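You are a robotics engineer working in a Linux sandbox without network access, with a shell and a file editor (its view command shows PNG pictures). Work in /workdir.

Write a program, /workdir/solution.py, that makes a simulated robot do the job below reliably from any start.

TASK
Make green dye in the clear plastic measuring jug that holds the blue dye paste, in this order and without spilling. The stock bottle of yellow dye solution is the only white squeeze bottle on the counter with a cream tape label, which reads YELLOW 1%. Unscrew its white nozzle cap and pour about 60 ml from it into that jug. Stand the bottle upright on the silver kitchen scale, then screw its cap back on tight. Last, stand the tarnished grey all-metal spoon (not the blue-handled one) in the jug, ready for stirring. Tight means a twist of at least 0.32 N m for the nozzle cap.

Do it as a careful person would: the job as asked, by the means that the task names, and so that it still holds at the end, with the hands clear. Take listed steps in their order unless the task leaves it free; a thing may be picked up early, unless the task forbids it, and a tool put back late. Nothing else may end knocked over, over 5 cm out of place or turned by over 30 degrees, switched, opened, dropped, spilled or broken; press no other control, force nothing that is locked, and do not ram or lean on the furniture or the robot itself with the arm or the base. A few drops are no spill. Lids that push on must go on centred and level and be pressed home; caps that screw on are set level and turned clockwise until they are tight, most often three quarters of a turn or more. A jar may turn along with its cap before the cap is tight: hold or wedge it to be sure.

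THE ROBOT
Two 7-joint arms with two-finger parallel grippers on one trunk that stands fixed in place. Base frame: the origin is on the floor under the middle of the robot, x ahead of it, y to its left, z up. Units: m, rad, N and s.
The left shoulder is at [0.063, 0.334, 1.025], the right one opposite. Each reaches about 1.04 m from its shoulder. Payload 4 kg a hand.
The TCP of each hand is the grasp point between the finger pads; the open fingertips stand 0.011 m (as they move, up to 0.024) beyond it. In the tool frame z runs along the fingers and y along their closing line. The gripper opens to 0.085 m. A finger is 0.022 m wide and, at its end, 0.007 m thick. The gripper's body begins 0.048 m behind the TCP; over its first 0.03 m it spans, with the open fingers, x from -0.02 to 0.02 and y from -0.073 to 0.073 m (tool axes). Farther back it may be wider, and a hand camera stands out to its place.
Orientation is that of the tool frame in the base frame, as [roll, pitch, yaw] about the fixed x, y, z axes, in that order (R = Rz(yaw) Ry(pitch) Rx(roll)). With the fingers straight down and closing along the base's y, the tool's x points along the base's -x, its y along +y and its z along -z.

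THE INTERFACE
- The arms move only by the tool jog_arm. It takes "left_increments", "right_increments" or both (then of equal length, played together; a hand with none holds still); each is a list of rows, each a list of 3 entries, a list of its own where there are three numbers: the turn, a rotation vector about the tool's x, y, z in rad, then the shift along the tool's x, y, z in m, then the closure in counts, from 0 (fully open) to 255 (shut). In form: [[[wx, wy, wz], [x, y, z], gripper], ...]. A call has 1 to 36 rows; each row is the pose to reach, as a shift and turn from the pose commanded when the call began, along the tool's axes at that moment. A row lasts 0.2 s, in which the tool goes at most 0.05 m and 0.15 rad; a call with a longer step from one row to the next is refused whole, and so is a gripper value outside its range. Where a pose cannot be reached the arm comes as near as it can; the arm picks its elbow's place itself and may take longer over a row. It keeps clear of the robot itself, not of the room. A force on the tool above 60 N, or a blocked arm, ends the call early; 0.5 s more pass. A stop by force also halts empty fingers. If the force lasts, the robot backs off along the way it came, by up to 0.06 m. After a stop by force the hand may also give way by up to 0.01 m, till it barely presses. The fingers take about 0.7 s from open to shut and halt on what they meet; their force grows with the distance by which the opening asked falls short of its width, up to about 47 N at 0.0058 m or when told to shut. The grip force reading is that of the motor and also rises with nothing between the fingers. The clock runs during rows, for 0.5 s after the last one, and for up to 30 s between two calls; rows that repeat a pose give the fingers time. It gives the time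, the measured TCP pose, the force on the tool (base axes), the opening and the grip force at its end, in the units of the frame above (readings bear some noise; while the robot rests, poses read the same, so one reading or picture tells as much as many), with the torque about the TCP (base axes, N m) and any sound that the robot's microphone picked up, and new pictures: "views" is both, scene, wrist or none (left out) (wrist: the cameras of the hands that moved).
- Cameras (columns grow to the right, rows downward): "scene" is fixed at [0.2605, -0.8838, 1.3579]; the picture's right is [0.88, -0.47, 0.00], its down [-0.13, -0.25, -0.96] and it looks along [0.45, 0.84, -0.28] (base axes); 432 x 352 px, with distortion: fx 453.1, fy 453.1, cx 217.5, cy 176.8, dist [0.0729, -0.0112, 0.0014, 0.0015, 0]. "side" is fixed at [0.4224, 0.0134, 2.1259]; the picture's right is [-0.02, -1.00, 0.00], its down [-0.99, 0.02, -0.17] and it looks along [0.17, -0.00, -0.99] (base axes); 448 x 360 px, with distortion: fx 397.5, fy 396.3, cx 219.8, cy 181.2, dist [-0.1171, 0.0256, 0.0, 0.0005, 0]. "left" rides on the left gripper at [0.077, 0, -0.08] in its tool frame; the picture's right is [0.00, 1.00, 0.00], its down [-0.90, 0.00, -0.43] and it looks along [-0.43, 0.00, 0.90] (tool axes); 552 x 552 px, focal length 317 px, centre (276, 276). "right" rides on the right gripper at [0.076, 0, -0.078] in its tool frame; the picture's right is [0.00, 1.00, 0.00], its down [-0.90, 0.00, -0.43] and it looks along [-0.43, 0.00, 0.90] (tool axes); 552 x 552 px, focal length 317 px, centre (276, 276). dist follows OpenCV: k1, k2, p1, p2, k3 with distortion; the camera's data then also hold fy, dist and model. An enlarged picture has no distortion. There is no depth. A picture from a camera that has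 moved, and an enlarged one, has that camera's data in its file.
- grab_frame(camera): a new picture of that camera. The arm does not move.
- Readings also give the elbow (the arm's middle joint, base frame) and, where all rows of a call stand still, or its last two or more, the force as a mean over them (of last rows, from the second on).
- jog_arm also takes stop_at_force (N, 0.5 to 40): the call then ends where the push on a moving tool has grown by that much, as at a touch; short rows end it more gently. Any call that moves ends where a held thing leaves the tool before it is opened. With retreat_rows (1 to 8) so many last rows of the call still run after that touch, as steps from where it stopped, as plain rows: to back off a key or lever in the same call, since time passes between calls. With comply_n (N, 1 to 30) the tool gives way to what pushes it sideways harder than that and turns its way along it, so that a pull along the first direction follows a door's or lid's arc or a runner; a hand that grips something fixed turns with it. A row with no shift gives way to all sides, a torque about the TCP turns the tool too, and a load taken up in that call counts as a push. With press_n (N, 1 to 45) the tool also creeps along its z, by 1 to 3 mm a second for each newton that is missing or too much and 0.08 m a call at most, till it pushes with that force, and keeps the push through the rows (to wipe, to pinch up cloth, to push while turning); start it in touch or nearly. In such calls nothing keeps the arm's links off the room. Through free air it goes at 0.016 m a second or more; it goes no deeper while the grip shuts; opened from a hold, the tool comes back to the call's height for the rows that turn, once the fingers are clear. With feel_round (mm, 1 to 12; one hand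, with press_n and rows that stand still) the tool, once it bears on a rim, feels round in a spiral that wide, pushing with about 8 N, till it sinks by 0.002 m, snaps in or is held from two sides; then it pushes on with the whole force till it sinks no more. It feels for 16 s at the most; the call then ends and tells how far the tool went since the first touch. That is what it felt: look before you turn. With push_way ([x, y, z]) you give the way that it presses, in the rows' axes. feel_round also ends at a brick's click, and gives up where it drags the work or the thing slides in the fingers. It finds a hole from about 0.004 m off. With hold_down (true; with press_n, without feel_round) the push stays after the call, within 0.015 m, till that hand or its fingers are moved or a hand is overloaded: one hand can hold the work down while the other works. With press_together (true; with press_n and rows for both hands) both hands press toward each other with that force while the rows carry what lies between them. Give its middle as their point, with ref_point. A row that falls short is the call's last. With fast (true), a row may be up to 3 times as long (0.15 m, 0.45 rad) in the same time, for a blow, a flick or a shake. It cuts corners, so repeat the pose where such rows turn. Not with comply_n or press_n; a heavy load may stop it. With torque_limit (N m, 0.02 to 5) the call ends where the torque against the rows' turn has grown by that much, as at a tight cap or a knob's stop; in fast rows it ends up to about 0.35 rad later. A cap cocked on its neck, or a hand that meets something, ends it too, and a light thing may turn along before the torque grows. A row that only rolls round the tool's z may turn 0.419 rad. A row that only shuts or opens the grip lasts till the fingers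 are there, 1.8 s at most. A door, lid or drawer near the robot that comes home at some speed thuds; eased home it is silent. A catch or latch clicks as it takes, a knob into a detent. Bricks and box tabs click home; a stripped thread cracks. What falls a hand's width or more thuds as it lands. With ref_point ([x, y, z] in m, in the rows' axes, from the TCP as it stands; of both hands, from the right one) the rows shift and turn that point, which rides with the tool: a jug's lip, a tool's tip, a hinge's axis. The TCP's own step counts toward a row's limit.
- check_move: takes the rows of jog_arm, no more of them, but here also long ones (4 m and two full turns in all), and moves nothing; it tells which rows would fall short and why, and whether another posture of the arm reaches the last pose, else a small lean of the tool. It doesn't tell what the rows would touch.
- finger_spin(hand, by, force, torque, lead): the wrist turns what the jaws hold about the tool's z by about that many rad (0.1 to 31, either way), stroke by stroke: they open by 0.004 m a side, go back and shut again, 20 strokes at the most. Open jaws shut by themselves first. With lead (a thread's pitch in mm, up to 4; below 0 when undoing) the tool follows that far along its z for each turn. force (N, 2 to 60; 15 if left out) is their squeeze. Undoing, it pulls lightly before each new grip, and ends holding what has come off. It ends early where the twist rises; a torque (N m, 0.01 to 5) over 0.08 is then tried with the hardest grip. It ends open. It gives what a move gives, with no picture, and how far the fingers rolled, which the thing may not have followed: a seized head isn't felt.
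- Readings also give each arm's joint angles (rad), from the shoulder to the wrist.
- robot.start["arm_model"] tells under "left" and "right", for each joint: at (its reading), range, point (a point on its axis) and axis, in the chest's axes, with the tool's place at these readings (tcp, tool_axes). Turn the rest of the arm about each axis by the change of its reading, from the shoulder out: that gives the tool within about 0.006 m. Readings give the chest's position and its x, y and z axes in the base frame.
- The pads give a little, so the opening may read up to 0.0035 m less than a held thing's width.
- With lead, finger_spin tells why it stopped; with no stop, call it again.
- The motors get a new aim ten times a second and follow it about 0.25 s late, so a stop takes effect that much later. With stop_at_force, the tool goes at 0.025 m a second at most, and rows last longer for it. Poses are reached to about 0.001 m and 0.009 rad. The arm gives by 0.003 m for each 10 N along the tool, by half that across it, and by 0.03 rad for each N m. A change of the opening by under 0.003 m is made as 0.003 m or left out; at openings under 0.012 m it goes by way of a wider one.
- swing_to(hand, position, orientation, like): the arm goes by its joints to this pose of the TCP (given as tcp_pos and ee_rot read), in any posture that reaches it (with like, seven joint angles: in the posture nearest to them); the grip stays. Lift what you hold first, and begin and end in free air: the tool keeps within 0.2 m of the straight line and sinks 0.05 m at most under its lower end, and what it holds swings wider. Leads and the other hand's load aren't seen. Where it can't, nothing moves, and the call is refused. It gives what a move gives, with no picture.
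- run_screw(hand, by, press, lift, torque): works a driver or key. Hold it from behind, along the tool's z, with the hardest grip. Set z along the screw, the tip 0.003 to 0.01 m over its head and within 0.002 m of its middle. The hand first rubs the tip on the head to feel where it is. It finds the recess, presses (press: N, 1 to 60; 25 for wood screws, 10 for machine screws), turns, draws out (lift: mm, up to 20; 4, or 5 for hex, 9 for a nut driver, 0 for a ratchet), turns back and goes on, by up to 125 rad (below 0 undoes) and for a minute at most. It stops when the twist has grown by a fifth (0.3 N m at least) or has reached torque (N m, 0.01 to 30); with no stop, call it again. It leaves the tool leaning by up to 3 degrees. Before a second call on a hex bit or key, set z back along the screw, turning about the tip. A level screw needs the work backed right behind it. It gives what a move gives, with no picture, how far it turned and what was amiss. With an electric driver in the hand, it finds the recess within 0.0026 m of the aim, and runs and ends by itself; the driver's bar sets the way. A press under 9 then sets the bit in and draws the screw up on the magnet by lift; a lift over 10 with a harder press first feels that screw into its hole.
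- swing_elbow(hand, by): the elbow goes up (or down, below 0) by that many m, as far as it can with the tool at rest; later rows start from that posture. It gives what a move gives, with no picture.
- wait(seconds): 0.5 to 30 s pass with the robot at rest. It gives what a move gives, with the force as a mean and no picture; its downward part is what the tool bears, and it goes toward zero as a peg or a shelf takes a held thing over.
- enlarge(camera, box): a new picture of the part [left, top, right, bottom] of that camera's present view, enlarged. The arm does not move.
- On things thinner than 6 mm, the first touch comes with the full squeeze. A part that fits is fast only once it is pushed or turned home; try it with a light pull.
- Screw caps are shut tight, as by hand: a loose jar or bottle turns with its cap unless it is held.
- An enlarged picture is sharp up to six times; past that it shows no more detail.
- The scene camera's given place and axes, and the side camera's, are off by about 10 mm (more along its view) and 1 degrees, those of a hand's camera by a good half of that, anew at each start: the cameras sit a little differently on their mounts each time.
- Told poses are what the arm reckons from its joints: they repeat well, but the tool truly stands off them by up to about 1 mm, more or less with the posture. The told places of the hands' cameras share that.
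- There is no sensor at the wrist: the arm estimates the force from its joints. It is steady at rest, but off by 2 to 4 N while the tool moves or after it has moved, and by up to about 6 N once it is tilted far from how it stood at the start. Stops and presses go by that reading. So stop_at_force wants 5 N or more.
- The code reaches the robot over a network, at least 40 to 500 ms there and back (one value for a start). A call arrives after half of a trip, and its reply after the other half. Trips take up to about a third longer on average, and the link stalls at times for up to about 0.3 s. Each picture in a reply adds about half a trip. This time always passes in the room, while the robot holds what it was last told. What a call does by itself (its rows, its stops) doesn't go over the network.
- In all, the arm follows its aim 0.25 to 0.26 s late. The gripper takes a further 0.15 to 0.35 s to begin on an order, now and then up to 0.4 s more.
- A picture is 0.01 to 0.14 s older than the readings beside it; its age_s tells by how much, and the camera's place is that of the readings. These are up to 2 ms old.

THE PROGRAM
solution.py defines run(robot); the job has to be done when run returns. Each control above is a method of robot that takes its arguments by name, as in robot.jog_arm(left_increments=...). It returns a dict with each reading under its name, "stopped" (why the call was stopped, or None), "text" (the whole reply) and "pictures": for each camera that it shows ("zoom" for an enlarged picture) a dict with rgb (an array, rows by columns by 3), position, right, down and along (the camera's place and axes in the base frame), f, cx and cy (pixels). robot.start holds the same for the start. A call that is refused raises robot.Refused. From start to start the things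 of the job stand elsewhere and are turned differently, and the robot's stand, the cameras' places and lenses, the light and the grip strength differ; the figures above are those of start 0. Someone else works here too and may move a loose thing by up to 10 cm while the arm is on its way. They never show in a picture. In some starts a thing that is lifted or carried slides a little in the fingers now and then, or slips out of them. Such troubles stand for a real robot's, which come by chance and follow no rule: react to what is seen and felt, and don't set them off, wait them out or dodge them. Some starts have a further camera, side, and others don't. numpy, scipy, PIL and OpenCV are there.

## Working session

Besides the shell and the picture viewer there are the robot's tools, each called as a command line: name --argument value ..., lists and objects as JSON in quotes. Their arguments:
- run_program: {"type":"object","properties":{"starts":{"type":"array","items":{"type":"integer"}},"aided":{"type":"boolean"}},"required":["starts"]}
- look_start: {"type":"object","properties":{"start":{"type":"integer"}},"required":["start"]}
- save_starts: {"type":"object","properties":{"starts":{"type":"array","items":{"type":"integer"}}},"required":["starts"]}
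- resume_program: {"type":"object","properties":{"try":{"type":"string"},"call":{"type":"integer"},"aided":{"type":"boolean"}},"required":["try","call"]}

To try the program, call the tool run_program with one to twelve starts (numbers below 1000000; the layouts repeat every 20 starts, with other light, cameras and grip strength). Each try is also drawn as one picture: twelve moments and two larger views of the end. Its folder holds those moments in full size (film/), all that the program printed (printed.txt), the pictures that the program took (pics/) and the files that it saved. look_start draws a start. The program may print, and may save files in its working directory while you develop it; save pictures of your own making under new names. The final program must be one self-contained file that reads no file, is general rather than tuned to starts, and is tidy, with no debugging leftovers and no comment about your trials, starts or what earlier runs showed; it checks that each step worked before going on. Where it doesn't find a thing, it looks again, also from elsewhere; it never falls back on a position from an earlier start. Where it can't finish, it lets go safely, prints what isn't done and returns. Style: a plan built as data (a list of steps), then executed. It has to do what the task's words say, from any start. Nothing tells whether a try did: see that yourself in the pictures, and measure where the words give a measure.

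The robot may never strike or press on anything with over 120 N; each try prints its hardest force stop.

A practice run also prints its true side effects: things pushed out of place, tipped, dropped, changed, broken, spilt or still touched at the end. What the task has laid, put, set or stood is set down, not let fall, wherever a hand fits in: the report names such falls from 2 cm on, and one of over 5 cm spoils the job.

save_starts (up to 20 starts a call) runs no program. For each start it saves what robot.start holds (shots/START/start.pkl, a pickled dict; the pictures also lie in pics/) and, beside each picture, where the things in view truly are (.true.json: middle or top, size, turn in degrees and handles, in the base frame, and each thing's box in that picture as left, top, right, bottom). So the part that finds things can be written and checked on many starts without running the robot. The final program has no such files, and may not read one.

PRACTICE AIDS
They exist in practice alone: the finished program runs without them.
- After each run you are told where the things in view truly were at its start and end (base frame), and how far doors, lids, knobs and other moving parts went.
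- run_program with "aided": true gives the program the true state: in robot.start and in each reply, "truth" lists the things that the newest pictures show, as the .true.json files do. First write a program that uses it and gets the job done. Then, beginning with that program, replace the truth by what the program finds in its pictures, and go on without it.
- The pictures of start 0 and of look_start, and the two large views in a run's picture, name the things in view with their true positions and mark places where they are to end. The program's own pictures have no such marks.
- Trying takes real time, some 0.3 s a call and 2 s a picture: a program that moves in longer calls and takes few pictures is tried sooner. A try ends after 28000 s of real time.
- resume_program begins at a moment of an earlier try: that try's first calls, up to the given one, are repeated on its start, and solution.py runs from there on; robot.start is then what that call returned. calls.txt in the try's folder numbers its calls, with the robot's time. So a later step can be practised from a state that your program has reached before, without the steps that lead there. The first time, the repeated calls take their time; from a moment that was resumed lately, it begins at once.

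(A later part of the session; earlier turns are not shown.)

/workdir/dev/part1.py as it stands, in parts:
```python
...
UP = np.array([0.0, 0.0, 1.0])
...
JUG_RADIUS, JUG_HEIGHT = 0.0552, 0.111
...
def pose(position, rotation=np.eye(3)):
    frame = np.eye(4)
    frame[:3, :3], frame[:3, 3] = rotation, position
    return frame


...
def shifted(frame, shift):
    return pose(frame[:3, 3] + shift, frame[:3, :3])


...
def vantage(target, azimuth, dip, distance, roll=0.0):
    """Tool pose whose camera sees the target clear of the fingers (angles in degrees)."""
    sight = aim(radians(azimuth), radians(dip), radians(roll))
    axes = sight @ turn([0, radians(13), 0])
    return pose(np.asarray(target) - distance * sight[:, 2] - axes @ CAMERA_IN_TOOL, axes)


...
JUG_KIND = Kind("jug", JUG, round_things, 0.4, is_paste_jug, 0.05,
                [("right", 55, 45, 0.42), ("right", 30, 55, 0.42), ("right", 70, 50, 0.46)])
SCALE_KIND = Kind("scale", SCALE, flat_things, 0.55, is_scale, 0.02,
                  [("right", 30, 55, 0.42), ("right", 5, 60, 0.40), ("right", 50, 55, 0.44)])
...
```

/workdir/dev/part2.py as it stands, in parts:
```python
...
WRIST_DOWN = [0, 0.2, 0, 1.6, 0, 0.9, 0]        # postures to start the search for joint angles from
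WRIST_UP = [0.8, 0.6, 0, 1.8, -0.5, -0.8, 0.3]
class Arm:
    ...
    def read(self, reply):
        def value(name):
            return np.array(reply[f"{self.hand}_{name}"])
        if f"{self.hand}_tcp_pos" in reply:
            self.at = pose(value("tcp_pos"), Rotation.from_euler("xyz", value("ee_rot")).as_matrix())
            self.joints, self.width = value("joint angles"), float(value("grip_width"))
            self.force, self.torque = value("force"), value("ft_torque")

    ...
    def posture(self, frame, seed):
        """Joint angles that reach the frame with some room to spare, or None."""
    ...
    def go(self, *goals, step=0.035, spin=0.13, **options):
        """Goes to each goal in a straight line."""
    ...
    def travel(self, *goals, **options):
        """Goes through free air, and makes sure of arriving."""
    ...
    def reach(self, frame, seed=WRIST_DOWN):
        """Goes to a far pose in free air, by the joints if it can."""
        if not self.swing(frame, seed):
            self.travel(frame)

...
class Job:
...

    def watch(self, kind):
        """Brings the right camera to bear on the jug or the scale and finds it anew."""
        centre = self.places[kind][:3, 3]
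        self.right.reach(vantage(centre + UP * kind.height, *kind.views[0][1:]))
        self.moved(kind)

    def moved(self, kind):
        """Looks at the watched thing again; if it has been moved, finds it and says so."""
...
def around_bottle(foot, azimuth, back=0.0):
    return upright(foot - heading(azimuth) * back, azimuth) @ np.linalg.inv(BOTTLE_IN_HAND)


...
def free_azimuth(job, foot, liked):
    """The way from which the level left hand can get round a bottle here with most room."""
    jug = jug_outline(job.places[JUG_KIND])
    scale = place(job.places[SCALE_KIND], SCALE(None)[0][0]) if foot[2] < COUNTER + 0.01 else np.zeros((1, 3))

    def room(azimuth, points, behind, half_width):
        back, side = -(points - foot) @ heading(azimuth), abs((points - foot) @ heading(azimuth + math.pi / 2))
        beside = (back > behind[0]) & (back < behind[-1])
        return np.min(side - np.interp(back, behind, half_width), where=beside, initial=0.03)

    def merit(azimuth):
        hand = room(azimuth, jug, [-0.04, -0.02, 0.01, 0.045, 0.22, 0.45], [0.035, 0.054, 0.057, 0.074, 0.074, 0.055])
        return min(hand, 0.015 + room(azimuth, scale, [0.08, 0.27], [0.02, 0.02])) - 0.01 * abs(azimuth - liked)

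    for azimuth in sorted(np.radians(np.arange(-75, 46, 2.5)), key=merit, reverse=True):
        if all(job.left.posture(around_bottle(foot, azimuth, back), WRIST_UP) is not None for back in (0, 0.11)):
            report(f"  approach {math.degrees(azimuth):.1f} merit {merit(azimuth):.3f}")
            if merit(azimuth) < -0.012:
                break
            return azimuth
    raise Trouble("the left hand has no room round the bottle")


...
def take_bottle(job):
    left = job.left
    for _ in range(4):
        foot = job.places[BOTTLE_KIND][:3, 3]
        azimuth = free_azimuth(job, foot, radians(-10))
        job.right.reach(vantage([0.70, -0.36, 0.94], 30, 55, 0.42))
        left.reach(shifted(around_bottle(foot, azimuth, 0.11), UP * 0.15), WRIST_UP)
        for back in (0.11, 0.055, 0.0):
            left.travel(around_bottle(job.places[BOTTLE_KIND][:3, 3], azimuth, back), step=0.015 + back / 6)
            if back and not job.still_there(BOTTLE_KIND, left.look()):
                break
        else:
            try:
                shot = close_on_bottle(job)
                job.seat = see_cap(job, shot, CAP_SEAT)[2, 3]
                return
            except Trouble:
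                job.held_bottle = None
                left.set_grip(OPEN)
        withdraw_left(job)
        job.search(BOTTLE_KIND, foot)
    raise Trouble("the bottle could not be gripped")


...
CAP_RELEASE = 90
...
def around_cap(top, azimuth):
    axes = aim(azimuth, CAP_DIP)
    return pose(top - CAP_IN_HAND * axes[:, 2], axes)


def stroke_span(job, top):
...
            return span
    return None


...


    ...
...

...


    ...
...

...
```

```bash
    """Azimuths between which the right hand can swing round a cap here, or None."""
    middle = bearing(top - job.right.shoulder)
    for half in np.radians([45, 36, 27]):
        span = (middle - half, middle + half)
        if all(job.right.posture(around_cap(top + UP * 0.04, azimuth), WRIST_DOWN) is not None for azimuth in span):
            return span
    return None


def stroke(job, top, angle, lead, pace=radians(6.5), **options):
    """Turns the right hand about the upright line through the cap."""
    count = math.ceil(abs(angle) / pace)
    return job.right.play([shifted(turned(job.right.aimed, UP * part, top), UP * lead * part / math.tau)
                           for part in np.arange(1, count + 1) * angle / count], **options)


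def see_cap(job, shot, height, doubt=1.0):
    """The cap's frame on or over the neck, in the bottle's frame, as the left camera sees it."""
    bottle = job.bottle()
    frame, part = fit([shot], CAP_FROM_SIDE, bottle @ pose(UP * height),
                      np.multiply([0.0012, 0.0012, 0.0015, 0.02, 0.02, 0], doubt), 4.0, 0.003)
    cap = np.linalg.inv(bottle) @ frame
    report(f"  cap on bottle {(cap[:3, 3] * 1000).round(1)} {np.degrees(turn_between(np.eye(4), cap)).round(1)} {part:.2f}")
    if part < 0.35:
        raise Trouble("the cap cannot be made out on the bottle")
    return cap


def see_held_cap(job):
    """Measures how the cap sits in the right hand."""
    right = job.right
    if not 0.033 < right.width < 0.042:
        raise Trouble("the cap is not in the right hand")
    frame, part = fit([right.look(hide_fingers=False)], CAP_FROM_ABOVE, right.at @ job.held_cap,
                      [0.002, 0.002, 0.002, 0.05, 0.05, 0], 4.0, 0.01)
    change = np.linalg.inv(right.at @ job.held_cap) @ frame
    report(f"  held cap {(change[:3, 3] * 1000).round(1)} {np.degrees(turn_between(np.eye(4), change)).round(1)} {part:.2f}")
    if part > 0.4:
        job.held_cap = np.linalg.inv(right.at) @ frame


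def grip_cap(job, top, azimuth):
    right = job.right
    right.go(around_cap(top, azimuth), step=0.012)
    right.set_grip(SHUT)
    if not 0.033 < right.width < 0.042:
        raise Trouble("the right hand missed the cap")
    job.held_cap = np.linalg.inv(around_cap(top, azimuth)) @ upright(top, azimuth)


def release_cap(job):
    job.right.set_grip(CAP_RELEASE)
    job.held_cap = None


def unscrew_cap(job):
    left, right = job.left, job.right
    for _ in range(4):
        span = stroke_span(job, place(job.bottle(), UP * job.seat))
        if span:
            break
        nearer = shifted(left.aimed, -left.aimed[:3, 2] * 0.03)
        left.travel(shifted(left.aimed, UP * 0.004), shifted(nearer, UP * 0.004), nearer, step=0.008)
        see_held_bottle(job)
    else:
        raise Trouble("the right hand cannot reach the cap")
    seat, sweep = place(job.bottle(), UP * job.seat), span[1] - span[0]
    right.reach(around_cap(seat + UP * 0.09, span[0]))
    right.grip = CAP_RELEASE
    right.travel(around_cap(seat + UP * 0.035, span[0]))
    seen, part = fit([right.look()], CAP_FROM_ABOVE, pose(seat), [0.002, 0.002, 0, 0, 0, 0], 3.0, 0.01)
    report(f"  cap from above {((seen[:3, 3] - seat) * 1000).round(1)} {part:.2f}")
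    if part > 0.4:
        seat = (seat + seen[:3, 3]) / 2
    for done in np.arange(0, 3 * math.tau, sweep):
        top = seat + UP * LEAD * min(done / math.tau, 1.4)
        grip_cap(job, top, span[0])
        stroke(job, top, sweep, LEAD)
        if done + sweep > radians(400) and cap_lifts_off(job):
            break
        release_cap(job)
        stroke(job, top, -sweep, 0, pace=radians(8))
    else:
        raise Trouble("the cap does not come off")
    right.travel(shifted(right.aimed, UP * 0.07), step=0.015)
    see_held_cap(job)
    liquid_level(see_held_bottle(job), job.bottle())


def cap_lifts_off(job):
    """Pulls gently: a cap that is still on lifts the bottle and the left hand with it."""
    before, height = job.right.aimed, job.left.at[2, 3]
    job.right.go(shifted(before, UP * 0.007), step=0.002)
    report(f"  pull lifts the left hand by {(job.left.at[2, 3] - height) * 1000:.1f}")
    if job.left.at[2, 3] - height < 0.001:
        return True
    job.right.go(before, step=0.003)
    return False


# ---------------------------------------------------------------- pouring

DOSE = 60.0
LIP = np.array([0, -NECK_RADIUS, NECK_TOP])
POUR_PATH = np.array([    # tilt in degrees, then the lip's place beside and over the middle of the jug's rim
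    [0, 0.075, 0.182], [15, 0.060, 0.165], [30, 0.045, 0.130], [45, 0.028, 0.088], [60, 0.012, 0.054],
    [72, 0.004, 0.037], [80, 0.003, 0.030], [90, 0.003, 0.022]])


def pouring(job, tilt):
    """The left tool's pose for this tilt, from the jug's left side."""
    beside, over = (np.interp(math.degrees(tilt), POUR_PATH[:, 0], POUR_PATH[:, k]) for k in (1, 2))
    axes = turn([tilt, 0, 0])
    return holding(job, pose(job.places[JUG_KIND][:3, 3] + [0, beside, JUG_HEIGHT + over] - axes @ LIP, axes))


def tip(job, start, end, pace):
    count = math.ceil(abs(end - start) / pace) + 1
    return [pouring(job, tilt) for tilt in np.linspace(start, end, count)[1:]]


def contents(job):
    """The ml in the bottle, held upright and still."""
    for _ in range(3):
        job.left.rest(2.0)
        level = liquid_level(see_held_bottle(job), job.bottle())
        if level is not None:
            return millilitres(level)
    return None


def pour_once(job, start, keep, lag):
    """Tips the bottle till it keeps so many ml, and rights it. Gives the tilt it reached."""
    left = job.left
    dry, final = tilt_that_keeps(start) - radians(12), tilt_that_keeps(keep) + lag
    left.play(tip(job, 0, dry, radians(4)))
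    for _ in range(3):
        see_held_bottle(job)
        if not job.moved(JUG_KIND):
            break
        left.travel(shifted(left.aimed, UP * 0.07), shifted(pouring(job, dry), UP * 0.07), step=0.015)
        left.travel(pouring(job, dry), step=0.015)
    left.go(pouring(job, dry), step=0.005, spin=0.03)
    left.play(tip(job, dry, final, radians(1.2)) + [pouring(job, final)] * 18)
    reached = lean(job.bottle())
    report(f"  tilt {math.degrees(final):.2f} reached {math.degrees(reached):.2f}")
    left.play(tip(job, final, dry, radians(3)) + [pouring(job, dry)] * 4 + tip(job, dry, 0, radians(4)))
    return reached


def pour_dose(job):
    left = job.left
    job.watch(JUG_KIND)
    raised = pouring(job, 0)
    left.travel(pose([*left.aimed[:2, 3], raised[2, 3]], left.aimed[:3, :3]), raised, step=0.02)
    job.moved(JUG_KIND)
    left.travel(pouring(job, 0), step=0.02)
    full = now = contents(job)
    if full is None:
        raise Trouble("the level in the bottle cannot be seen")
    lag = POUR_LAG
    for _ in range(4):
        reached = pour_once(job, now, full - DOSE, lag)
        now = contents(job)
        if now is None:
            job.poured = DOSE
            print("the level after the pour cannot be seen; the dose goes by the tilt alone")
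            return
        job.poured = full - now
        lag = reached - tilt_that_keeps(now)
        report(f"  full {full:.1f} now {now:.1f} poured {job.poured:.1f} lag {math.degrees(lag):.2f}")
        if job.poured > DOSE - 6:
            return
    raise Trouble(f"only {job.poured:.0f} ml came out")


# ---------------------------------------------------------------- on the scale

def pan_middle(job):
    return place(job.places[SCALE_KIND], [-0.008, 0, SCALE_HEIGHT])


def stand_on_scale(job):
    left = job.left
    job.watch(SCALE_KIND)
    for _ in range(4):
        azimuth = free_azimuth(job, pan_middle(job), radians(-40))
        over = holding(job, upright(pan_middle(job) + UP * 0.12, azimuth))
        left.travel(pose([*left.aimed[:2, 3], over[2, 3]], left.aimed[:3, :3]), over, step=0.02, spin=0.08)
        if not job.moved(SCALE_KIND):
            break
    for height, step in ((0.012, 0.015), (0.003, 0.003), (-0.0008, 0.001)):
        if height > 0:
            see_held_bottle(job)
        left.go(holding(job, upright(pan_middle(job) + UP * height, azimuth)), step=step, spin=0.04)
    left.set_grip(40)
    job.held_bottle = None
    left.rest(1.5)
    stood, part = fit([left.look(hide_fingers=False)], HELD_BOTTLE, upright(pan_middle(job), azimuth),
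                      [0.002, 0.002, 0.001, 0.01, 0.01, 0], 4.0, 0.003)
    report(f"  stands {stood[:3, 3].round(4)} lean {math.degrees(lean(stood)):.1f} {part:.2f}")
    if part < 0.5 or lean(stood) > radians(5):
        raise Trouble("the bottle does not stand upright on the scale")
    job.places[BOTTLE_KIND] = upright(np.r_[stood[:2, 3], pan_middle(job)[2]], azimuth)


def set_cap_on_neck(job, azimuth):
    """Brings the held cap level over the neck, centres it by eye and lowers it on."""
    right = job.right

    def carrying(top):
        return upright(top, azimuth) @ np.linalg.inv(job.held_cap)

    hover = NECK_TOP + CAP_HEIGHT + 0.002
    top = place(job.bottle(), UP * hover)
    right.reach(carrying(top + UP * 0.08))
    see_held_cap(job)
    for _ in range(4):
        right.go(carrying(top), step=0.015)
        cap = see_cap(job, job.left.look(hide_fingers=False), hover, 1.5)
        error = place(job.bottle(), cap[:3, 3]) - place(job.bottle(), UP * hover)
        top = top - error
        if np.linalg.norm(error[:2]) < 0.0006:
            break
    top = top + UP * (job.seat + 0.0035 - hover)
    right.go(carrying(top), step=0.002)
    return top


def twist(job):
    """The torque between the hands, from both arms' readings."""
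    return (job.right.torque[2] - job.left.torque[2]) / 2


def screw_cap_on(job):
    left, right = job.left, job.right
    bottle = job.places[BOTTLE_KIND]
    left.go(bottle @ np.linalg.inv(BOTTLE_IN_HAND), step=0.004)
    close_on_bottle(job)
    span = stroke_span(job, place(job.bottle(), UP * job.seat))
    if span is None:
        raise Trouble("the right hand cannot reach over the scale")
    sweep = span[1] - span[0]
    top = set_cap_on_neck(job, span[1])
    see_cap(job, left.look(hide_fingers=False), job.seat + 0.006, 2.0)
    height = job.seat + 0.005
    for count in range(16):
        if count:
            grip_cap(job, np.r_[top[:2], place(job.bottle(), UP * height)[2]], span[1])
        slack = twist(job)
        stopped = stroke(job, top, -sweep, LEAD, radians(6.5 if height > job.seat + 0.0012 else 3.5), torque_limit=0.6)
        torque = twist(job) - slack
        report(f"  stroke {count} twist {torque:.2f} slack {slack:.2f} force {right.force} {stopped}")
        release_cap(job)
        right.aimed = right.at if stopped else right.aimed
        stroke(job, top, span[1] - bearing(right.aimed[:3, 2]), 0, pace=radians(8))
        cap = see_cap(job, see_held_bottle(job), height)
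        height = cap[2, 3]
        if torque > 0.5 and height < job.seat + 0.001:
            return
    raise Trouble("the cap does not come tight")


def let_go_of_bottle(job):
    left, right = job.left, job.right
    right.travel(shifted(right.aimed, UP * 0.08), step=0.02)
    foot = job.bottle()[:3, 3]
    left.set_grip(OPEN)
    job.held_bottle = None
    left.travel(shifted(left.aimed, -left.aimed[:3, 2] * 0.06), step=0.015)
    job.places[BOTTLE_KIND] = pose([*foot[:2], pan_middle(job)[2]])
    standing = job.still_there(BOTTLE_KIND, left.look())
    left.travel(shifted(left.aimed, UP * 0.16 - left.aimed[:3, 2] * 0.02))
    if not standing:
        raise Trouble("the bottle is not seen standing on the scale")


# ---------------------------------------------------------------- the spoon

SPOON_GRIP = np.array([-0.062, 0, 0.0233])      # the TCP in the spoon's frame, the fingertips on the counter
SPOON_TIP = np.array([0.094, 0, 0.002])
SPOON_IN_HAND = np.linalg.inv(pose(SPOON_GRIP, aim(math.pi, math.pi / 2)))
SPOON_LEAN, SPOON_AZIMUTH = radians(38), radians(-30)


def over_spoon(job, height):
    return shifted(job.places[SPOON_KIND] @ np.linalg.inv(SPOON_IN_HAND), UP * height)


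def see_held_spoon(job, shots):
    left = job.left
    grip = pose([SPOON_GRIP[0], 0, 0.003])
    frame, part = fit(shots, moved_by(SPOON, -grip[:3, 3]), left.at @ job.held_spoon @ grip,
                      [0.004, 0.001, 0.002, 0.05, 0.08, 0.02], 4.0, 0.003)
    change = np.linalg.inv(left.at @ SPOON_IN_HAND @ grip) @ frame
    report(f"  held spoon {(change[:3, 3] * 1000).round(1)} {np.degrees(turn_between(np.eye(4), change)).round(1)} {part:.2f}")
    if part > 0.4:
        job.held_spoon = np.linalg.inv(left.at) @ frame @ np.linalg.inv(grip)


def take_spoon(job):
    left = job.left
    for _ in range(5):
        left.reach(over_spoon(job, 0.22))
        left.grip = 110
        for height in (0.10, 0.03):
            left.travel(over_spoon(job, height))
            if not job.still_there(SPOON_KIND, left.look(hide_fingers=False)):
                break
        else:
            left.grip = 150
            left.go(over_spoon(job, 0.012), step=0.006)
            left.go(over_spoon(job, 0.0), step=0.003)
            left.set_grip(SHUT)
            left.go(over_spoon(job, 0.02), step=0.005)
            report(f"  spoon width {left.width}")
            if 0.010 < left.width < 0.021:
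                job.held_spoon = SPOON_IN_HAND
                left.travel(over_spoon(job, 0.24), step=0.025)
                return
        left.grip = OPEN
        left.travel(over_spoon(job, 0.22))
        job.search(SPOON_KIND, job.places[SPOON_KIND][:3, 3])
    raise Trouble("the spoon could not be picked up")


def spoon_in_jug(job, height):
    """The spoon's frame, leaning as it will in the jug, with its tip this high over the counter."""
    axes = aim(SPOON_AZIMUTH, SPOON_LEAN) @ SPOON_IN_HAND[:3, :3]
    tip_place = job.places[JUG_KIND][:3, 3] - heading(SPOON_AZIMUTH) * 0.028 + UP * height
    return pose(tip_place - axes @ SPOON_TIP, axes)


def stand_spoon(job):
    left = job.left

    def carrying(height):
        return spoon_in_jug(job, height) @ np.linalg.inv(job.held_spoon)

    job.watch(JUG_KIND)
    for _ in range(4):
        left.travel(carrying(JUG_HEIGHT + 0.035), spin=0.1)
        if not job.moved(JUG_KIND):
            break
    for height, step in ((0.06, 0.015), (0.015, 0.01), (0.005, 0.002)):
        if height > 0.01:
            see_held_spoon(job, [left.look(hide_fingers=False), job.right.look()])
        left.go(carrying(height), step=step, spin=0.04)
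    left.set_grip(150)
    job.held_spoon = None
    left.travel(shifted(left.aimed, -left.aimed[:3, 2] * 0.10), step=0.015)
    frame, part = fit([left.look(hide_fingers=False), job.right.look()], SPOON, spoon_in_jug(job, 0.004),
                      [0.004, 0.006, 0.004, 0.15, 0.05, 0.08], 4.0, 0.003)
    report(f"  spoon stands {place(frame, SPOON_TIP).round(3)} {frame[:3, 0].round(2)} {part:.2f}")
    if part < 0.3:
        raise Trouble("the spoon is not seen standing in the jug")


def clear_hands(job):
    job.left.grip = job.right.grip = OPEN
    for arm in (job.left, job.right):
        arm.travel(shifted(arm.aimed, [-0.03, 0, max(0.0, COUNTER + 0.30 - arm.aimed[2, 3])]))


# ---------------------------------------------------------------- the plan

PLAN = [
    ("find the bottle, jug, scale and spoon", survey),
    ("take hold of the stock bottle", take_bottle),
    ("unscrew its cap", unscrew_cap),
    ("pour 60 ml into the jug", pour_dose),
    ("stand the bottle on the scale", stand_on_scale),
    ("screw its cap on tight", screw_cap_on),
    ("let go of the bottle", let_go_of_bottle),
    ("pick up the grey spoon", take_spoon),
    ("stand the spoon in the jug", stand_spoon),
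    ("take the hands clear", clear_hands),
]


def run(robot):
    job = Job(robot)
    for number, (what, step) in enumerate(PLAN):
        print(what)
        try:
            step(job)
        except (Trouble, robot.Refused) as trouble:
            print(f"stopped: {trouble}")
            print("not done: " + "; ".join(what for what, _ in PLAN[number:]))
            return
    print(f"done, with about {job.poured:.0f} ml poured")
E
cat part1.py part2.py > sol.py; cat > t3.py <<'E'
import sys,glob,pickle,time,json; sys.path.insert(0,'/workdir/dev')
import sol as S
from sol import *
np.set_printoptions(precision=2,suppress=True,linewidth=170)
class R: pass
for s in range(20):
    r=R(); r.start=pickle.load(open(f'/workdir/shots/{s}/start.pkl','rb')); job=Job(r)
    t={x['name']:x for x in json.load(open(f'/workdir/shots/{s}/pics/000_scene.true.json'))['things']}
    P=lambda p:np.r_[p[:2],.9]
    job.places={BOTTLE_KIND:pose(P(t['dye stock bottle']['centre'])),JUG_KIND:upright(P(t['mixing jug']['top']),radians(-149)),SCALE_KIND:pose(P(t['kitchen scale pan']['top'])),SPOON_KIND:upright(P(t['tarnished spoon']['centre']),radians(t['tarnished spoon']['yaw']))}
    out=[]; S.report=out.append; t0=time.time()
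    foot=job.places[BOTTLE_KIND][:3,3]; az=free_azimuth(job,foot,radians(-10)); az2=free_azimuth(job,pan_middle(job),radians(-40))
    job.held_bottle=BOTTLE_IN_HAND; job.held_spoon=SPOON_IN_HAND
    L,Rr=job.left,job.right
    chk={'stage':L.posture(shifted(around_bottle(foot,az,.11),UP*.15),WRIST_UP),'p0':L.posture(pouring(job,0),WRIST_UP),'p85':L.posture(pouring(job,1.5),WRIST_UP),'over':L.posture(holding(job,upright(pan_middle(job)+UP*.12,az2)),WRIST_UP),
      'sp':L.posture(over_spoon(job,.22),WRIST_DOWN),'sp0':L.posture(over_spoon(job,0),WRIST_DOWN),'spj':L.posture(spoon_in_jug(job,.146)@np.linalg.inv(SPOON_IN_HAND),WRIST_DOWN)}
    for k in (BOTTLE_KIND,JUG_KIND,SCALE_KIND,SPOON_KIND):
        for i,(h,*v) in enumerate(k.views): chk[k.name+str(i)]=job.arms[h].posture(vantage(job.places[k][:3,3]+UP*k.height,*v),WRIST_DOWN)
    sp=[stroke_span(job,p+UP*.164) for p in (foot,pan_middle(job))]
    chk['capup']=Rr.posture(around_cap(foot+UP*.254,sp[0][0]),WRIST_DOWN); chk['capup2']=Rr.posture(around_cap(pan_middle(job)+UP*.257,sp[1][1]),WRIST_DOWN)
    print(s,[o[11:] for o in out],np.degrees(sp).round().tolist(),'fail',[k for k,v in chk.items() if v is None],round(time.time()-t0,1))
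    if s in(0,3):
        for k in ('stage','p0','p85','over','sp','sp0','spj'): print('   ',k,chk[k])
print([job.arms[h].posture(vantage(*v),WRIST_DOWN) is not None for h,*v in SURVEY])
for k in (BOTTLE_KIND,JUG_KIND,SCALE_KIND,SPOON_KIND): print(k.name,[vantage(job.places[k][:3,3]+UP*k.height,*v)[:3,3] for h,*v in k.views])
E
python t3.py
```

```text
0 ['-10.0 merit 0.030', '-40.0 merit 0.030'] [[-36.0, 54.0], [-46.0, 44.0]] fail ['sp'] 0.1
    stage [ 1.13  0.78  0.13  1.44 -1.16 -0.97  0.77]
    p0 [ 0.85  0.54  0.13  2.06 -0.83 -1.13  0.34]
    p85 [ 1.16  0.78  0.55  2.08 -0.81 -1.05  1.49]
    over [ 0.81  1.03 -0.04  0.93 -0.33 -0.41  0.34]
    sp None
    sp0 [-0.1   0.85  0.34  0.97 -0.26  1.36 -1.23]
    spj [ 0.41  0.46 -0.22  1.22  0.22  0.57 -0.16]
1 ['12.5 merit 0.026', '-40.0 merit 0.030'] [[-18.0, 54.0], [-42.0, 48.0]] fail ['sp', 'stock bottle1', 'capup'] 0.1
2 ['-7.5 merit 0.030', '-40.0 merit 0.030'] [[-38.0, 52.0], [-51.0, 39.0]] fail ['sp', 'stock bottle1', 'stock bottle2'] 0.1
3 ['-10.0 merit 0.030', '-40.0 merit 0.030'] [[-31.0, 59.0], [-47.0, 43.0]] fail [] 0.0
    stage [ 1.34  0.65  0.03  1.71 -1.27 -1.26  0.73]
    p0 [ 1.02  0.45  0.07  2.27 -1.01 -1.31  0.34]
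    p85 [ 1.32  0.7   0.45  2.29 -0.99 -1.22  1.51]
    over [ 0.93  0.88 -0.04  1.27 -0.45 -0.63  0.4 ]
    sp [-0.06  0.51  0.33  0.89 -0.16  1.77 -1.25]
    sp0 [-0.03  0.59  0.31  1.47 -0.19  1.11 -1.19]
    spj [ 0.47  0.26 -0.26  1.51  0.41  0.51 -0.43]
4 ['20.0 merit 0.022', '-40.0 merit 0.030'] [[-26.0, 64.0], [-47.0, 43.0]] fail [] 0.1
5 ['-10.0 merit 0.030', '-40.0 merit 0.030'] [[-34.0, 56.0], [-47.0, 43.0]] fail ['sp'] 0.1
6 ['-10.0 merit 0.030', '-40.0 merit 0.030'] [[-29.0, 61.0], [-42.0, 48.0]] fail [] 0.0
7 ['20.0 merit 0.024', '-40.0 merit 0.030'] [[-27.0, 63.0], [-47.0, 43.0]] fail [] 0.0
8 ['-10.0 merit 0.030', '-40.0 merit 0.030'] [[-34.0, 56.0], [-46.0, 44.0]] fail [] 0.1
9 ['-10.0 merit 0.030', '-40.0 merit 0.030'] [[-31.0, 59.0], [-46.0, 44.0]] fail [] 0.1
10 ['35.0 merit 0.022', '-40.0 merit 0.030'] [[-24.0, 66.0], [-42.0, 48.0]] fail ['stage', 'sp'] 0.1
11 ['27.5 merit 0.023', '-40.0 merit 0.030'] [[-26.0, 64.0], [-46.0, 44.0]] fail [] 0.1
12 ['-7.5 merit 0.030', '-40.0 merit 0.030'] [[-32.0, 58.0], [-46.0, 44.0]] fail [] 0.1
13 ['12.5 merit 0.026', '-40.0 merit 0.030'] [[-30.0, 60.0], [-46.0, 44.0]] fail [] 0.1
14 ['-10.0 merit 0.030', '-40.0 merit 0.030'] [[-32.0, 58.0], [-46.0, 44.0]] fail [] 0.1
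15 ['-5.0 merit 0.029', '-40.0 merit 0.030'] [[-31.0, 59.0], [-46.0, 44.0]] fail [] 0.1
16 ['7.5 merit 0.027', '-40.0 merit 0.030'] [[-29.0, 61.0], [-46.0, 44.0]] fail ['sp'] 0.1
17 ['0.0 merit 0.028', '-40.0 merit 0.030'] [[-32.0, 58.0], [-46.0, 44.0]] fail [] 0.1
18 ['7.5 merit 0.027', '-40.0 merit 0.030'] [[-30.0, 60.0], [-46.0, 44.0]] fail ['sp'] 0.1
19 ['15.0 merit 0.017', '-40.0 merit 0.030'] [[-34.0, 56.0], [-51.0, 39.0]] fail ['sp'] 0.2
[True, True, True, True, True, True, True, True, True, True]
stock bottle [array([ 0.51, -0.07,  1.15]), array([0.72, 0.06, 1.16]), array([ 0.66, -0.45,  1.16]), array([ 0.48, -0.25,  1.15])]
jug [array([ 0.5 , -0.29,  1.14]), array([ 0.45, -0.19,  1.18]), array([ 0.55, -0.33,  1.19])]
scale [array([ 0.55, -0.52,  1.15]), array([ 0.55, -0.42,  1.16]), array([ 0.59, -0.59,  1.17])]
grey spoon [array([0.5 , 0.33, 1.17]), array([0.52, 0.42, 1.16]), array([0.52, 0.23, 1.16])]
```

```bash
cd /workdir/dev; python - <<'E'
s=open('part2.py').read()
def rep(a,b,n=1):
    global s
    assert s.count(a)>=1,a
    s=s.replace(a,b)
rep('''    def watch(self, kind):
        """Brings the right camera to bear on the jug or the scale and finds it anew."""
        centre = self.places[kind][:3, 3]
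        self.right.reach(vantage(centre + UP * kind.height, *kind.views[0][1:]))
        self.moved(kind)
''','''    def watch(self, kind):
        """Brings the right camera to bear on the jug or the scale."""
        self.right.reach(vantage(self.places[kind][:3, 3] + UP * kind.height, *kind.views[0][1:]))
''')
rep("- 0.01 * abs(azimuth - liked)","- 0.015 * abs(azimuth - liked)")
rep('''        if all(job.left.posture(around_bottle(foot, azimuth, back), WRIST_UP) is not None for back in (0, 0.11)):''',
'''        ends = around_bottle(foot, azimuth), around_bottle(foot + UP * 0.15, azimuth, 0.10)
        if all(job.left.posture(end, WRIST_UP) is not None for end in ends):''')
rep("merit(azimuth) < -0.012","merit(azimuth) < -0.015")
rep('''        job.right.reach(vantage([0.70, -0.36, 0.94], 30, 55, 0.42))
        left.reach(shifted(around_bottle(foot, azimuth, 0.11), UP * 0.15), WRIST_UP)
        for back in (0.11, 0.055, 0.0):''','''        job.watch(SCALE_KIND)
        left.reach(around_bottle(foot + UP * 0.15, azimuth, 0.10), WRIST_UP)
        for back in (0.10, 0.05, 0.0):''')
rep('''def stroke_span''','''def backed(frame, distance):
    return shifted(frame, -frame[:3, 2] * distance)


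def stroke_span''')
rep('''        if all(job.right.posture(around_cap(top + UP * 0.04, azimuth), WRIST_DOWN) is not None for azimuth in span):''',
'''        ends = [backed(around_cap(top + UP * 0.03, azimuth), back) for azimuth in span for back in (0, 0.08)]
        if all(job.right.posture(end, WRIST_DOWN) is not None for end in ends):''')
rep('''    right.reach(around_cap(seat + UP * 0.09, span[0]))
    right.grip = CAP_RELEASE
    right.travel(around_cap(seat + UP * 0.035, span[0]))''','''    right.reach(backed(around_cap(seat + UP * 0.03, span[0]), 0.08))
    right.grip = CAP_RELEASE
    right.travel(around_cap(seat + UP * 0.03, span[0]), step=0.02)''')
rep('''    right.travel(shifted(right.aimed, UP * 0.07), step=0.015)
    see_held_cap(job)''','''    lifted = shifted(right.aimed, UP * 0.018)
    right.travel(lifted, backed(lifted, 0.08), step=0.012)
    see_held_cap(job)''')
rep('''    job.watch(JUG_KIND)
    raised = pouring(job, 0)
    left.travel(pose([*left.aimed[:2, 3], raised[2, 3]], left.aimed[:3, :3]), raised, step=0.02)
    job.moved(JUG_KIND)''','''    job.watch(SCALE_KIND)
    raised = pouring(job, 0)
    left.travel(pose([*left.aimed[:2, 3], raised[2, 3]], left.aimed[:3, :3]), raised, step=0.02)
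    job.watch(JUG_KIND)
    job.moved(JUG_KIND)''')
rep('''    job.watch(SCALE_KIND)
    for _ in range(4):
        azimuth = free''','''    job.watch(SCALE_KIND)
    job.moved(SCALE_KIND)
    for _ in range(4):
        azimuth = free''')
rep('''    right.reach(carrying(top + UP * 0.08))
    see_held_cap(job)
''','''    right.reach(backed(carrying(top + UP * 0.02), 0.08))
    see_held_cap(job)
    right.travel(carrying(top + UP * 0.015), step=0.015)
''')
rep("right.go(carrying(top), step=0.015)","right.go(carrying(top), step=0.005)")
rep('''    right.travel(shifted(right.aimed, UP * 0.08), step=0.02)
    foot =''','''    lifted = shifted(right.aimed, UP * 0.025)
    right.travel(lifted, backed(lifted, 0.09), step=0.02)
    job.watch(SCALE_KIND)
    foot =''')
rep('''def see_held_spoon''','''def clear_of_spoon(job):
    """A pose high over the counter's front, turned as for the grip."""
    high = over_spoon(job, 0.24)
    return shifted(high, [min(0.0, 0.48 - high[0, 3]), 0, 0])


def see_held_spoon''')
rep("left.reach(over_spoon(job, 0.22))","left.reach(clear_of_spoon(job))")
rep("left.travel(over_spoon(job, 0.24), step=0.025)","left.travel(over_spoon(job, 0.10), clear_of_spoon(job), step=0.025)")
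rep("left.travel(over_spoon(job, 0.22))","left.travel(over_spoon(job, 0.10), clear_of_spoon(job))")
rep('''    job.watch(JUG_KIND)
    for _ in range(4):
        left.travel(carrying(JUG_HEIGHT + 0.035), spin=0.1)''','''    job.watch(JUG_KIND)
    job.moved(JUG_KIND)
    left.reach(shifted(carrying(JUG_HEIGHT + 0.05), [-0.08, 0.12, 0]))
    for _ in range(4):
        left.travel(carrying(JUG_HEIGHT + 0.035), step=0.025)''')
open('part2.py','w').write(s)
E
cat part1.py part2.py > sol.py
sed -i "s/shifted(around_bottle(foot,az,.11),UP\*.15)/shifted(around_bottle(foot,az,.10),UP*.15)/; s/over_spoon(job,.22)/clear_of_spoon(job)/; s/'sp0':/'sp1':L.posture(over_spoon(job,.1),WRIST_DOWN),'sp0':/; /capup/d" t3.py; python t3.py | cut -c1-200
cat > wrap.py <<'E'
"""dev wrapper: logs every call, adds truth to reports"""
import sys,pickle,traceback,time; sys.path.insert(0,'/workdir/dev')
import numpy as np, cv2
import sol
np.set_printoptions(precision=4,suppress=True,linewidth=170)
class Proxy:
    def __init__(s,robot): s._r=robot; s.start=robot.start; s.Refused=robot.Refused; s.log=[]; s.lines=[]; s.clock=0
    def __getattr__(s,name):
        f=getattr(s._r,name)
        def g(**kw):
            r=f(**kw); s.clock=r.get('clock',s.clock)
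            k={a:b for a,b in r.items() if a!='pictures'}
            k['pictures']={c:{**{a:b for a,b in p.items() if a!='rgb'},'png':cv2.imencode('.png',np.asarray(p['rgb']))[1]} for c,p in (r.get('pictures') or {}).items()}
            s.log.append((name,kw,k)); return r
        return g
def run(robot,main=None,quiet=False):
    p=Proxy(robot)
    def report(t):
        line=f'{len(p.log):3d} {p.clock:5.0f}{t}'; p.lines.append(line)
        if not quiet: print(line)
    sol.report=report
    sol.print=lambda t:(p.lines.append(f'{len(p.log):3d} {p.clock:5.0f} == {t}'),print(f'== {t}') if not quiet or t.startswith(('stopped','done')) else None)
    try: (main or sol.run)(p)
    except Exception: traceback.print_exc(file=sys.stdout)
    pickle.dump({'log':p.log,'lines':p.lines,'start':{k:v for k,v in robot.start.items() if k!='pictures'}},open('log.pkl','wb'))
    open('lines.txt','w').write('\n'.join(p.lines)+'\n')
E
cat > ../solution.py <<'E'
import sys; sys.path.insert(0,'/workdir/dev')
import wrap
def run(robot): wrap.run(robot,quiet=True)
E
```

```text
0 ['-10.0 merit 0.030', '-40.0 merit 0.030'] [[-36.0, 54.0], [-46.0, 44.0]] fail [] 0.1
    stage [ 1.12  0.79  0.14  1.41 -1.16 -0.96  0.77]
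    p0 [ 0.85  0.54  0.13  2.06 -0.83 -1.13  0.34]
    p85 [ 1.16  0.78  0.55  2.08 -0.81 -1.05  1.49]
    over [ 0.81  1.03 -0.04  0.93 -0.33 -0.41  0.34]
    sp [-0.12  0.33  0.36  1.1  -0.11  1.73 -1.18]
    sp0 [-0.1   0.85  0.34  0.97 -0.26  1.36 -1.23]
    spj [ 0.41  0.46 -0.22  1.22  0.22  0.57 -0.16]
1 ['12.5 merit 0.024', '-40.0 merit 0.030'] [[-18.0, 54.0], [-42.0, 48.0]] fail ['stock bottle1'] 0.1
2 ['-7.5 merit 0.029', '-40.0 merit 0.030'] [[-38.0, 52.0], [-51.0, 39.0]] fail ['stock bottle1', 'stock bottle2'] 0.1
3 ['-10.0 merit 0.030', '-40.0 merit 0.030'] [[-31.0, 59.0], [-47.0, 43.0]] fail [] 0.0
    stage [ 1.33  0.66  0.04  1.7  -1.26 -1.24  0.73]
    p0 [ 1.02  0.45  0.07  2.27 -1.01 -1.31  0.34]
    p85 [ 1.32  0.7   0.45  2.29 -0.99 -1.22  1.51]
    over [ 0.93  0.88 -0.04  1.27 -0.45 -0.63  0.4 ]
    sp [-0.05  0.3   0.32  1.14 -0.09  1.72 -1.23]
    sp0 [-0.03  0.59  0.31  1.47 -0.19  1.11 -1.19]
    spj [ 0.47  0.26 -0.26  1.51  0.41  0.51 -0.43]
4 ['20.0 merit 0.019', '-40.0 merit 0.030'] [[-26.0, 64.0], [-47.0, 43.0]] fail [] 0.1
5 ['-10.0 merit 0.030', '-40.0 merit 0.030'] [[-34.0, 56.0], [-47.0, 43.0]] fail [] 0.1
6 ['-10.0 merit 0.030', '-40.0 merit 0.030'] [[-29.0, 61.0], [-42.0, 48.0]] fail [] 0.1
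7 ['-2.5 merit 0.022', '-40.0 merit 0.030'] [[-27.0, 63.0], [-47.0, 43.0]] fail [] 0.0
8 ['-10.0 merit 0.030', '-40.0 merit 0.030'] [[-34.0, 56.0], [-46.0, 44.0]] fail [] 0.1
9 ['-10.0 merit 0.030', '-40.0 merit 0.030'] [[-31.0, 59.0], [-46.0, 44.0]] fail [] 0.1
10 ['7.5 merit 0.018', '-40.0 merit 0.030'] [[-24.0, 66.0], [-42.0, 48.0]] fail [] 0.1
11 ['27.5 merit 0.020', '-40.0 merit 0.030'] [[-26.0, 64.0], [-46.0, 44.0]] fail [] 0.1
12 ['-7.5 merit 0.029', '-40.0 merit 0.030'] [[-32.0, 58.0], [-46.0, 44.0]] fail [] 0.1
13 ['12.5 merit 0.024', '-40.0 merit 0.030'] [[-30.0, 60.0], [-46.0, 44.0]] fail [] 0.1
14 ['-10.0 merit 0.030', '-40.0 merit 0.030'] [[-32.0, 58.0], [-46.0, 44.0]] fail [] 0.1
15 ['-5.0 merit 0.029', '-40.0 merit 0.030'] [[-31.0, 59.0], [-46.0, 44.0]] fail [] 0.1
16 ['7.5 merit 0.025', '-40.0 merit 0.030'] [[-29.0, 61.0], [-46.0, 44.0]] fail [] 0.1
17 ['0.0 merit 0.027', '-40.0 merit 0.030'] [[-32.0, 58.0], [-46.0, 44.0]] fail [] 0.1
18 ['7.5 merit 0.025', '-40.0 merit 0.030'] [[-30.0, 60.0], [-46.0, 44.0]] fail [] 0.1
19 ['15.0 merit 0.014', '-40.0 merit 0.030'] [[-34.0, 56.0], [-51.0, 39.0]] fail [] 0.2
[True, True, True, True, True, True, True, True, True, True]
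stock bottle [array([ 0.51, -0.07,  1.15]), array([0.72, 0.06, 1.16]), array([ 0.66, -0.45,  1.16]), array([ 0.48, -0.25,  1.15])]
jug [array([ 0.5 , -0.29,  1.14]), array([ 0.45, -0.19,  1.18]), array([ 0.55, -0.33,  1.19])]
scale [array([ 0.55, -0.52,  1.15]), array([ 0.55, -0.42,  1.16]), array([ 0.59, -0.59,  1.17])]
grey spoon [array([0.5 , 0.33, 1.17]), array([0.52, 0.42, 1.16]), array([0.52, 0.23, 1.16])]
```

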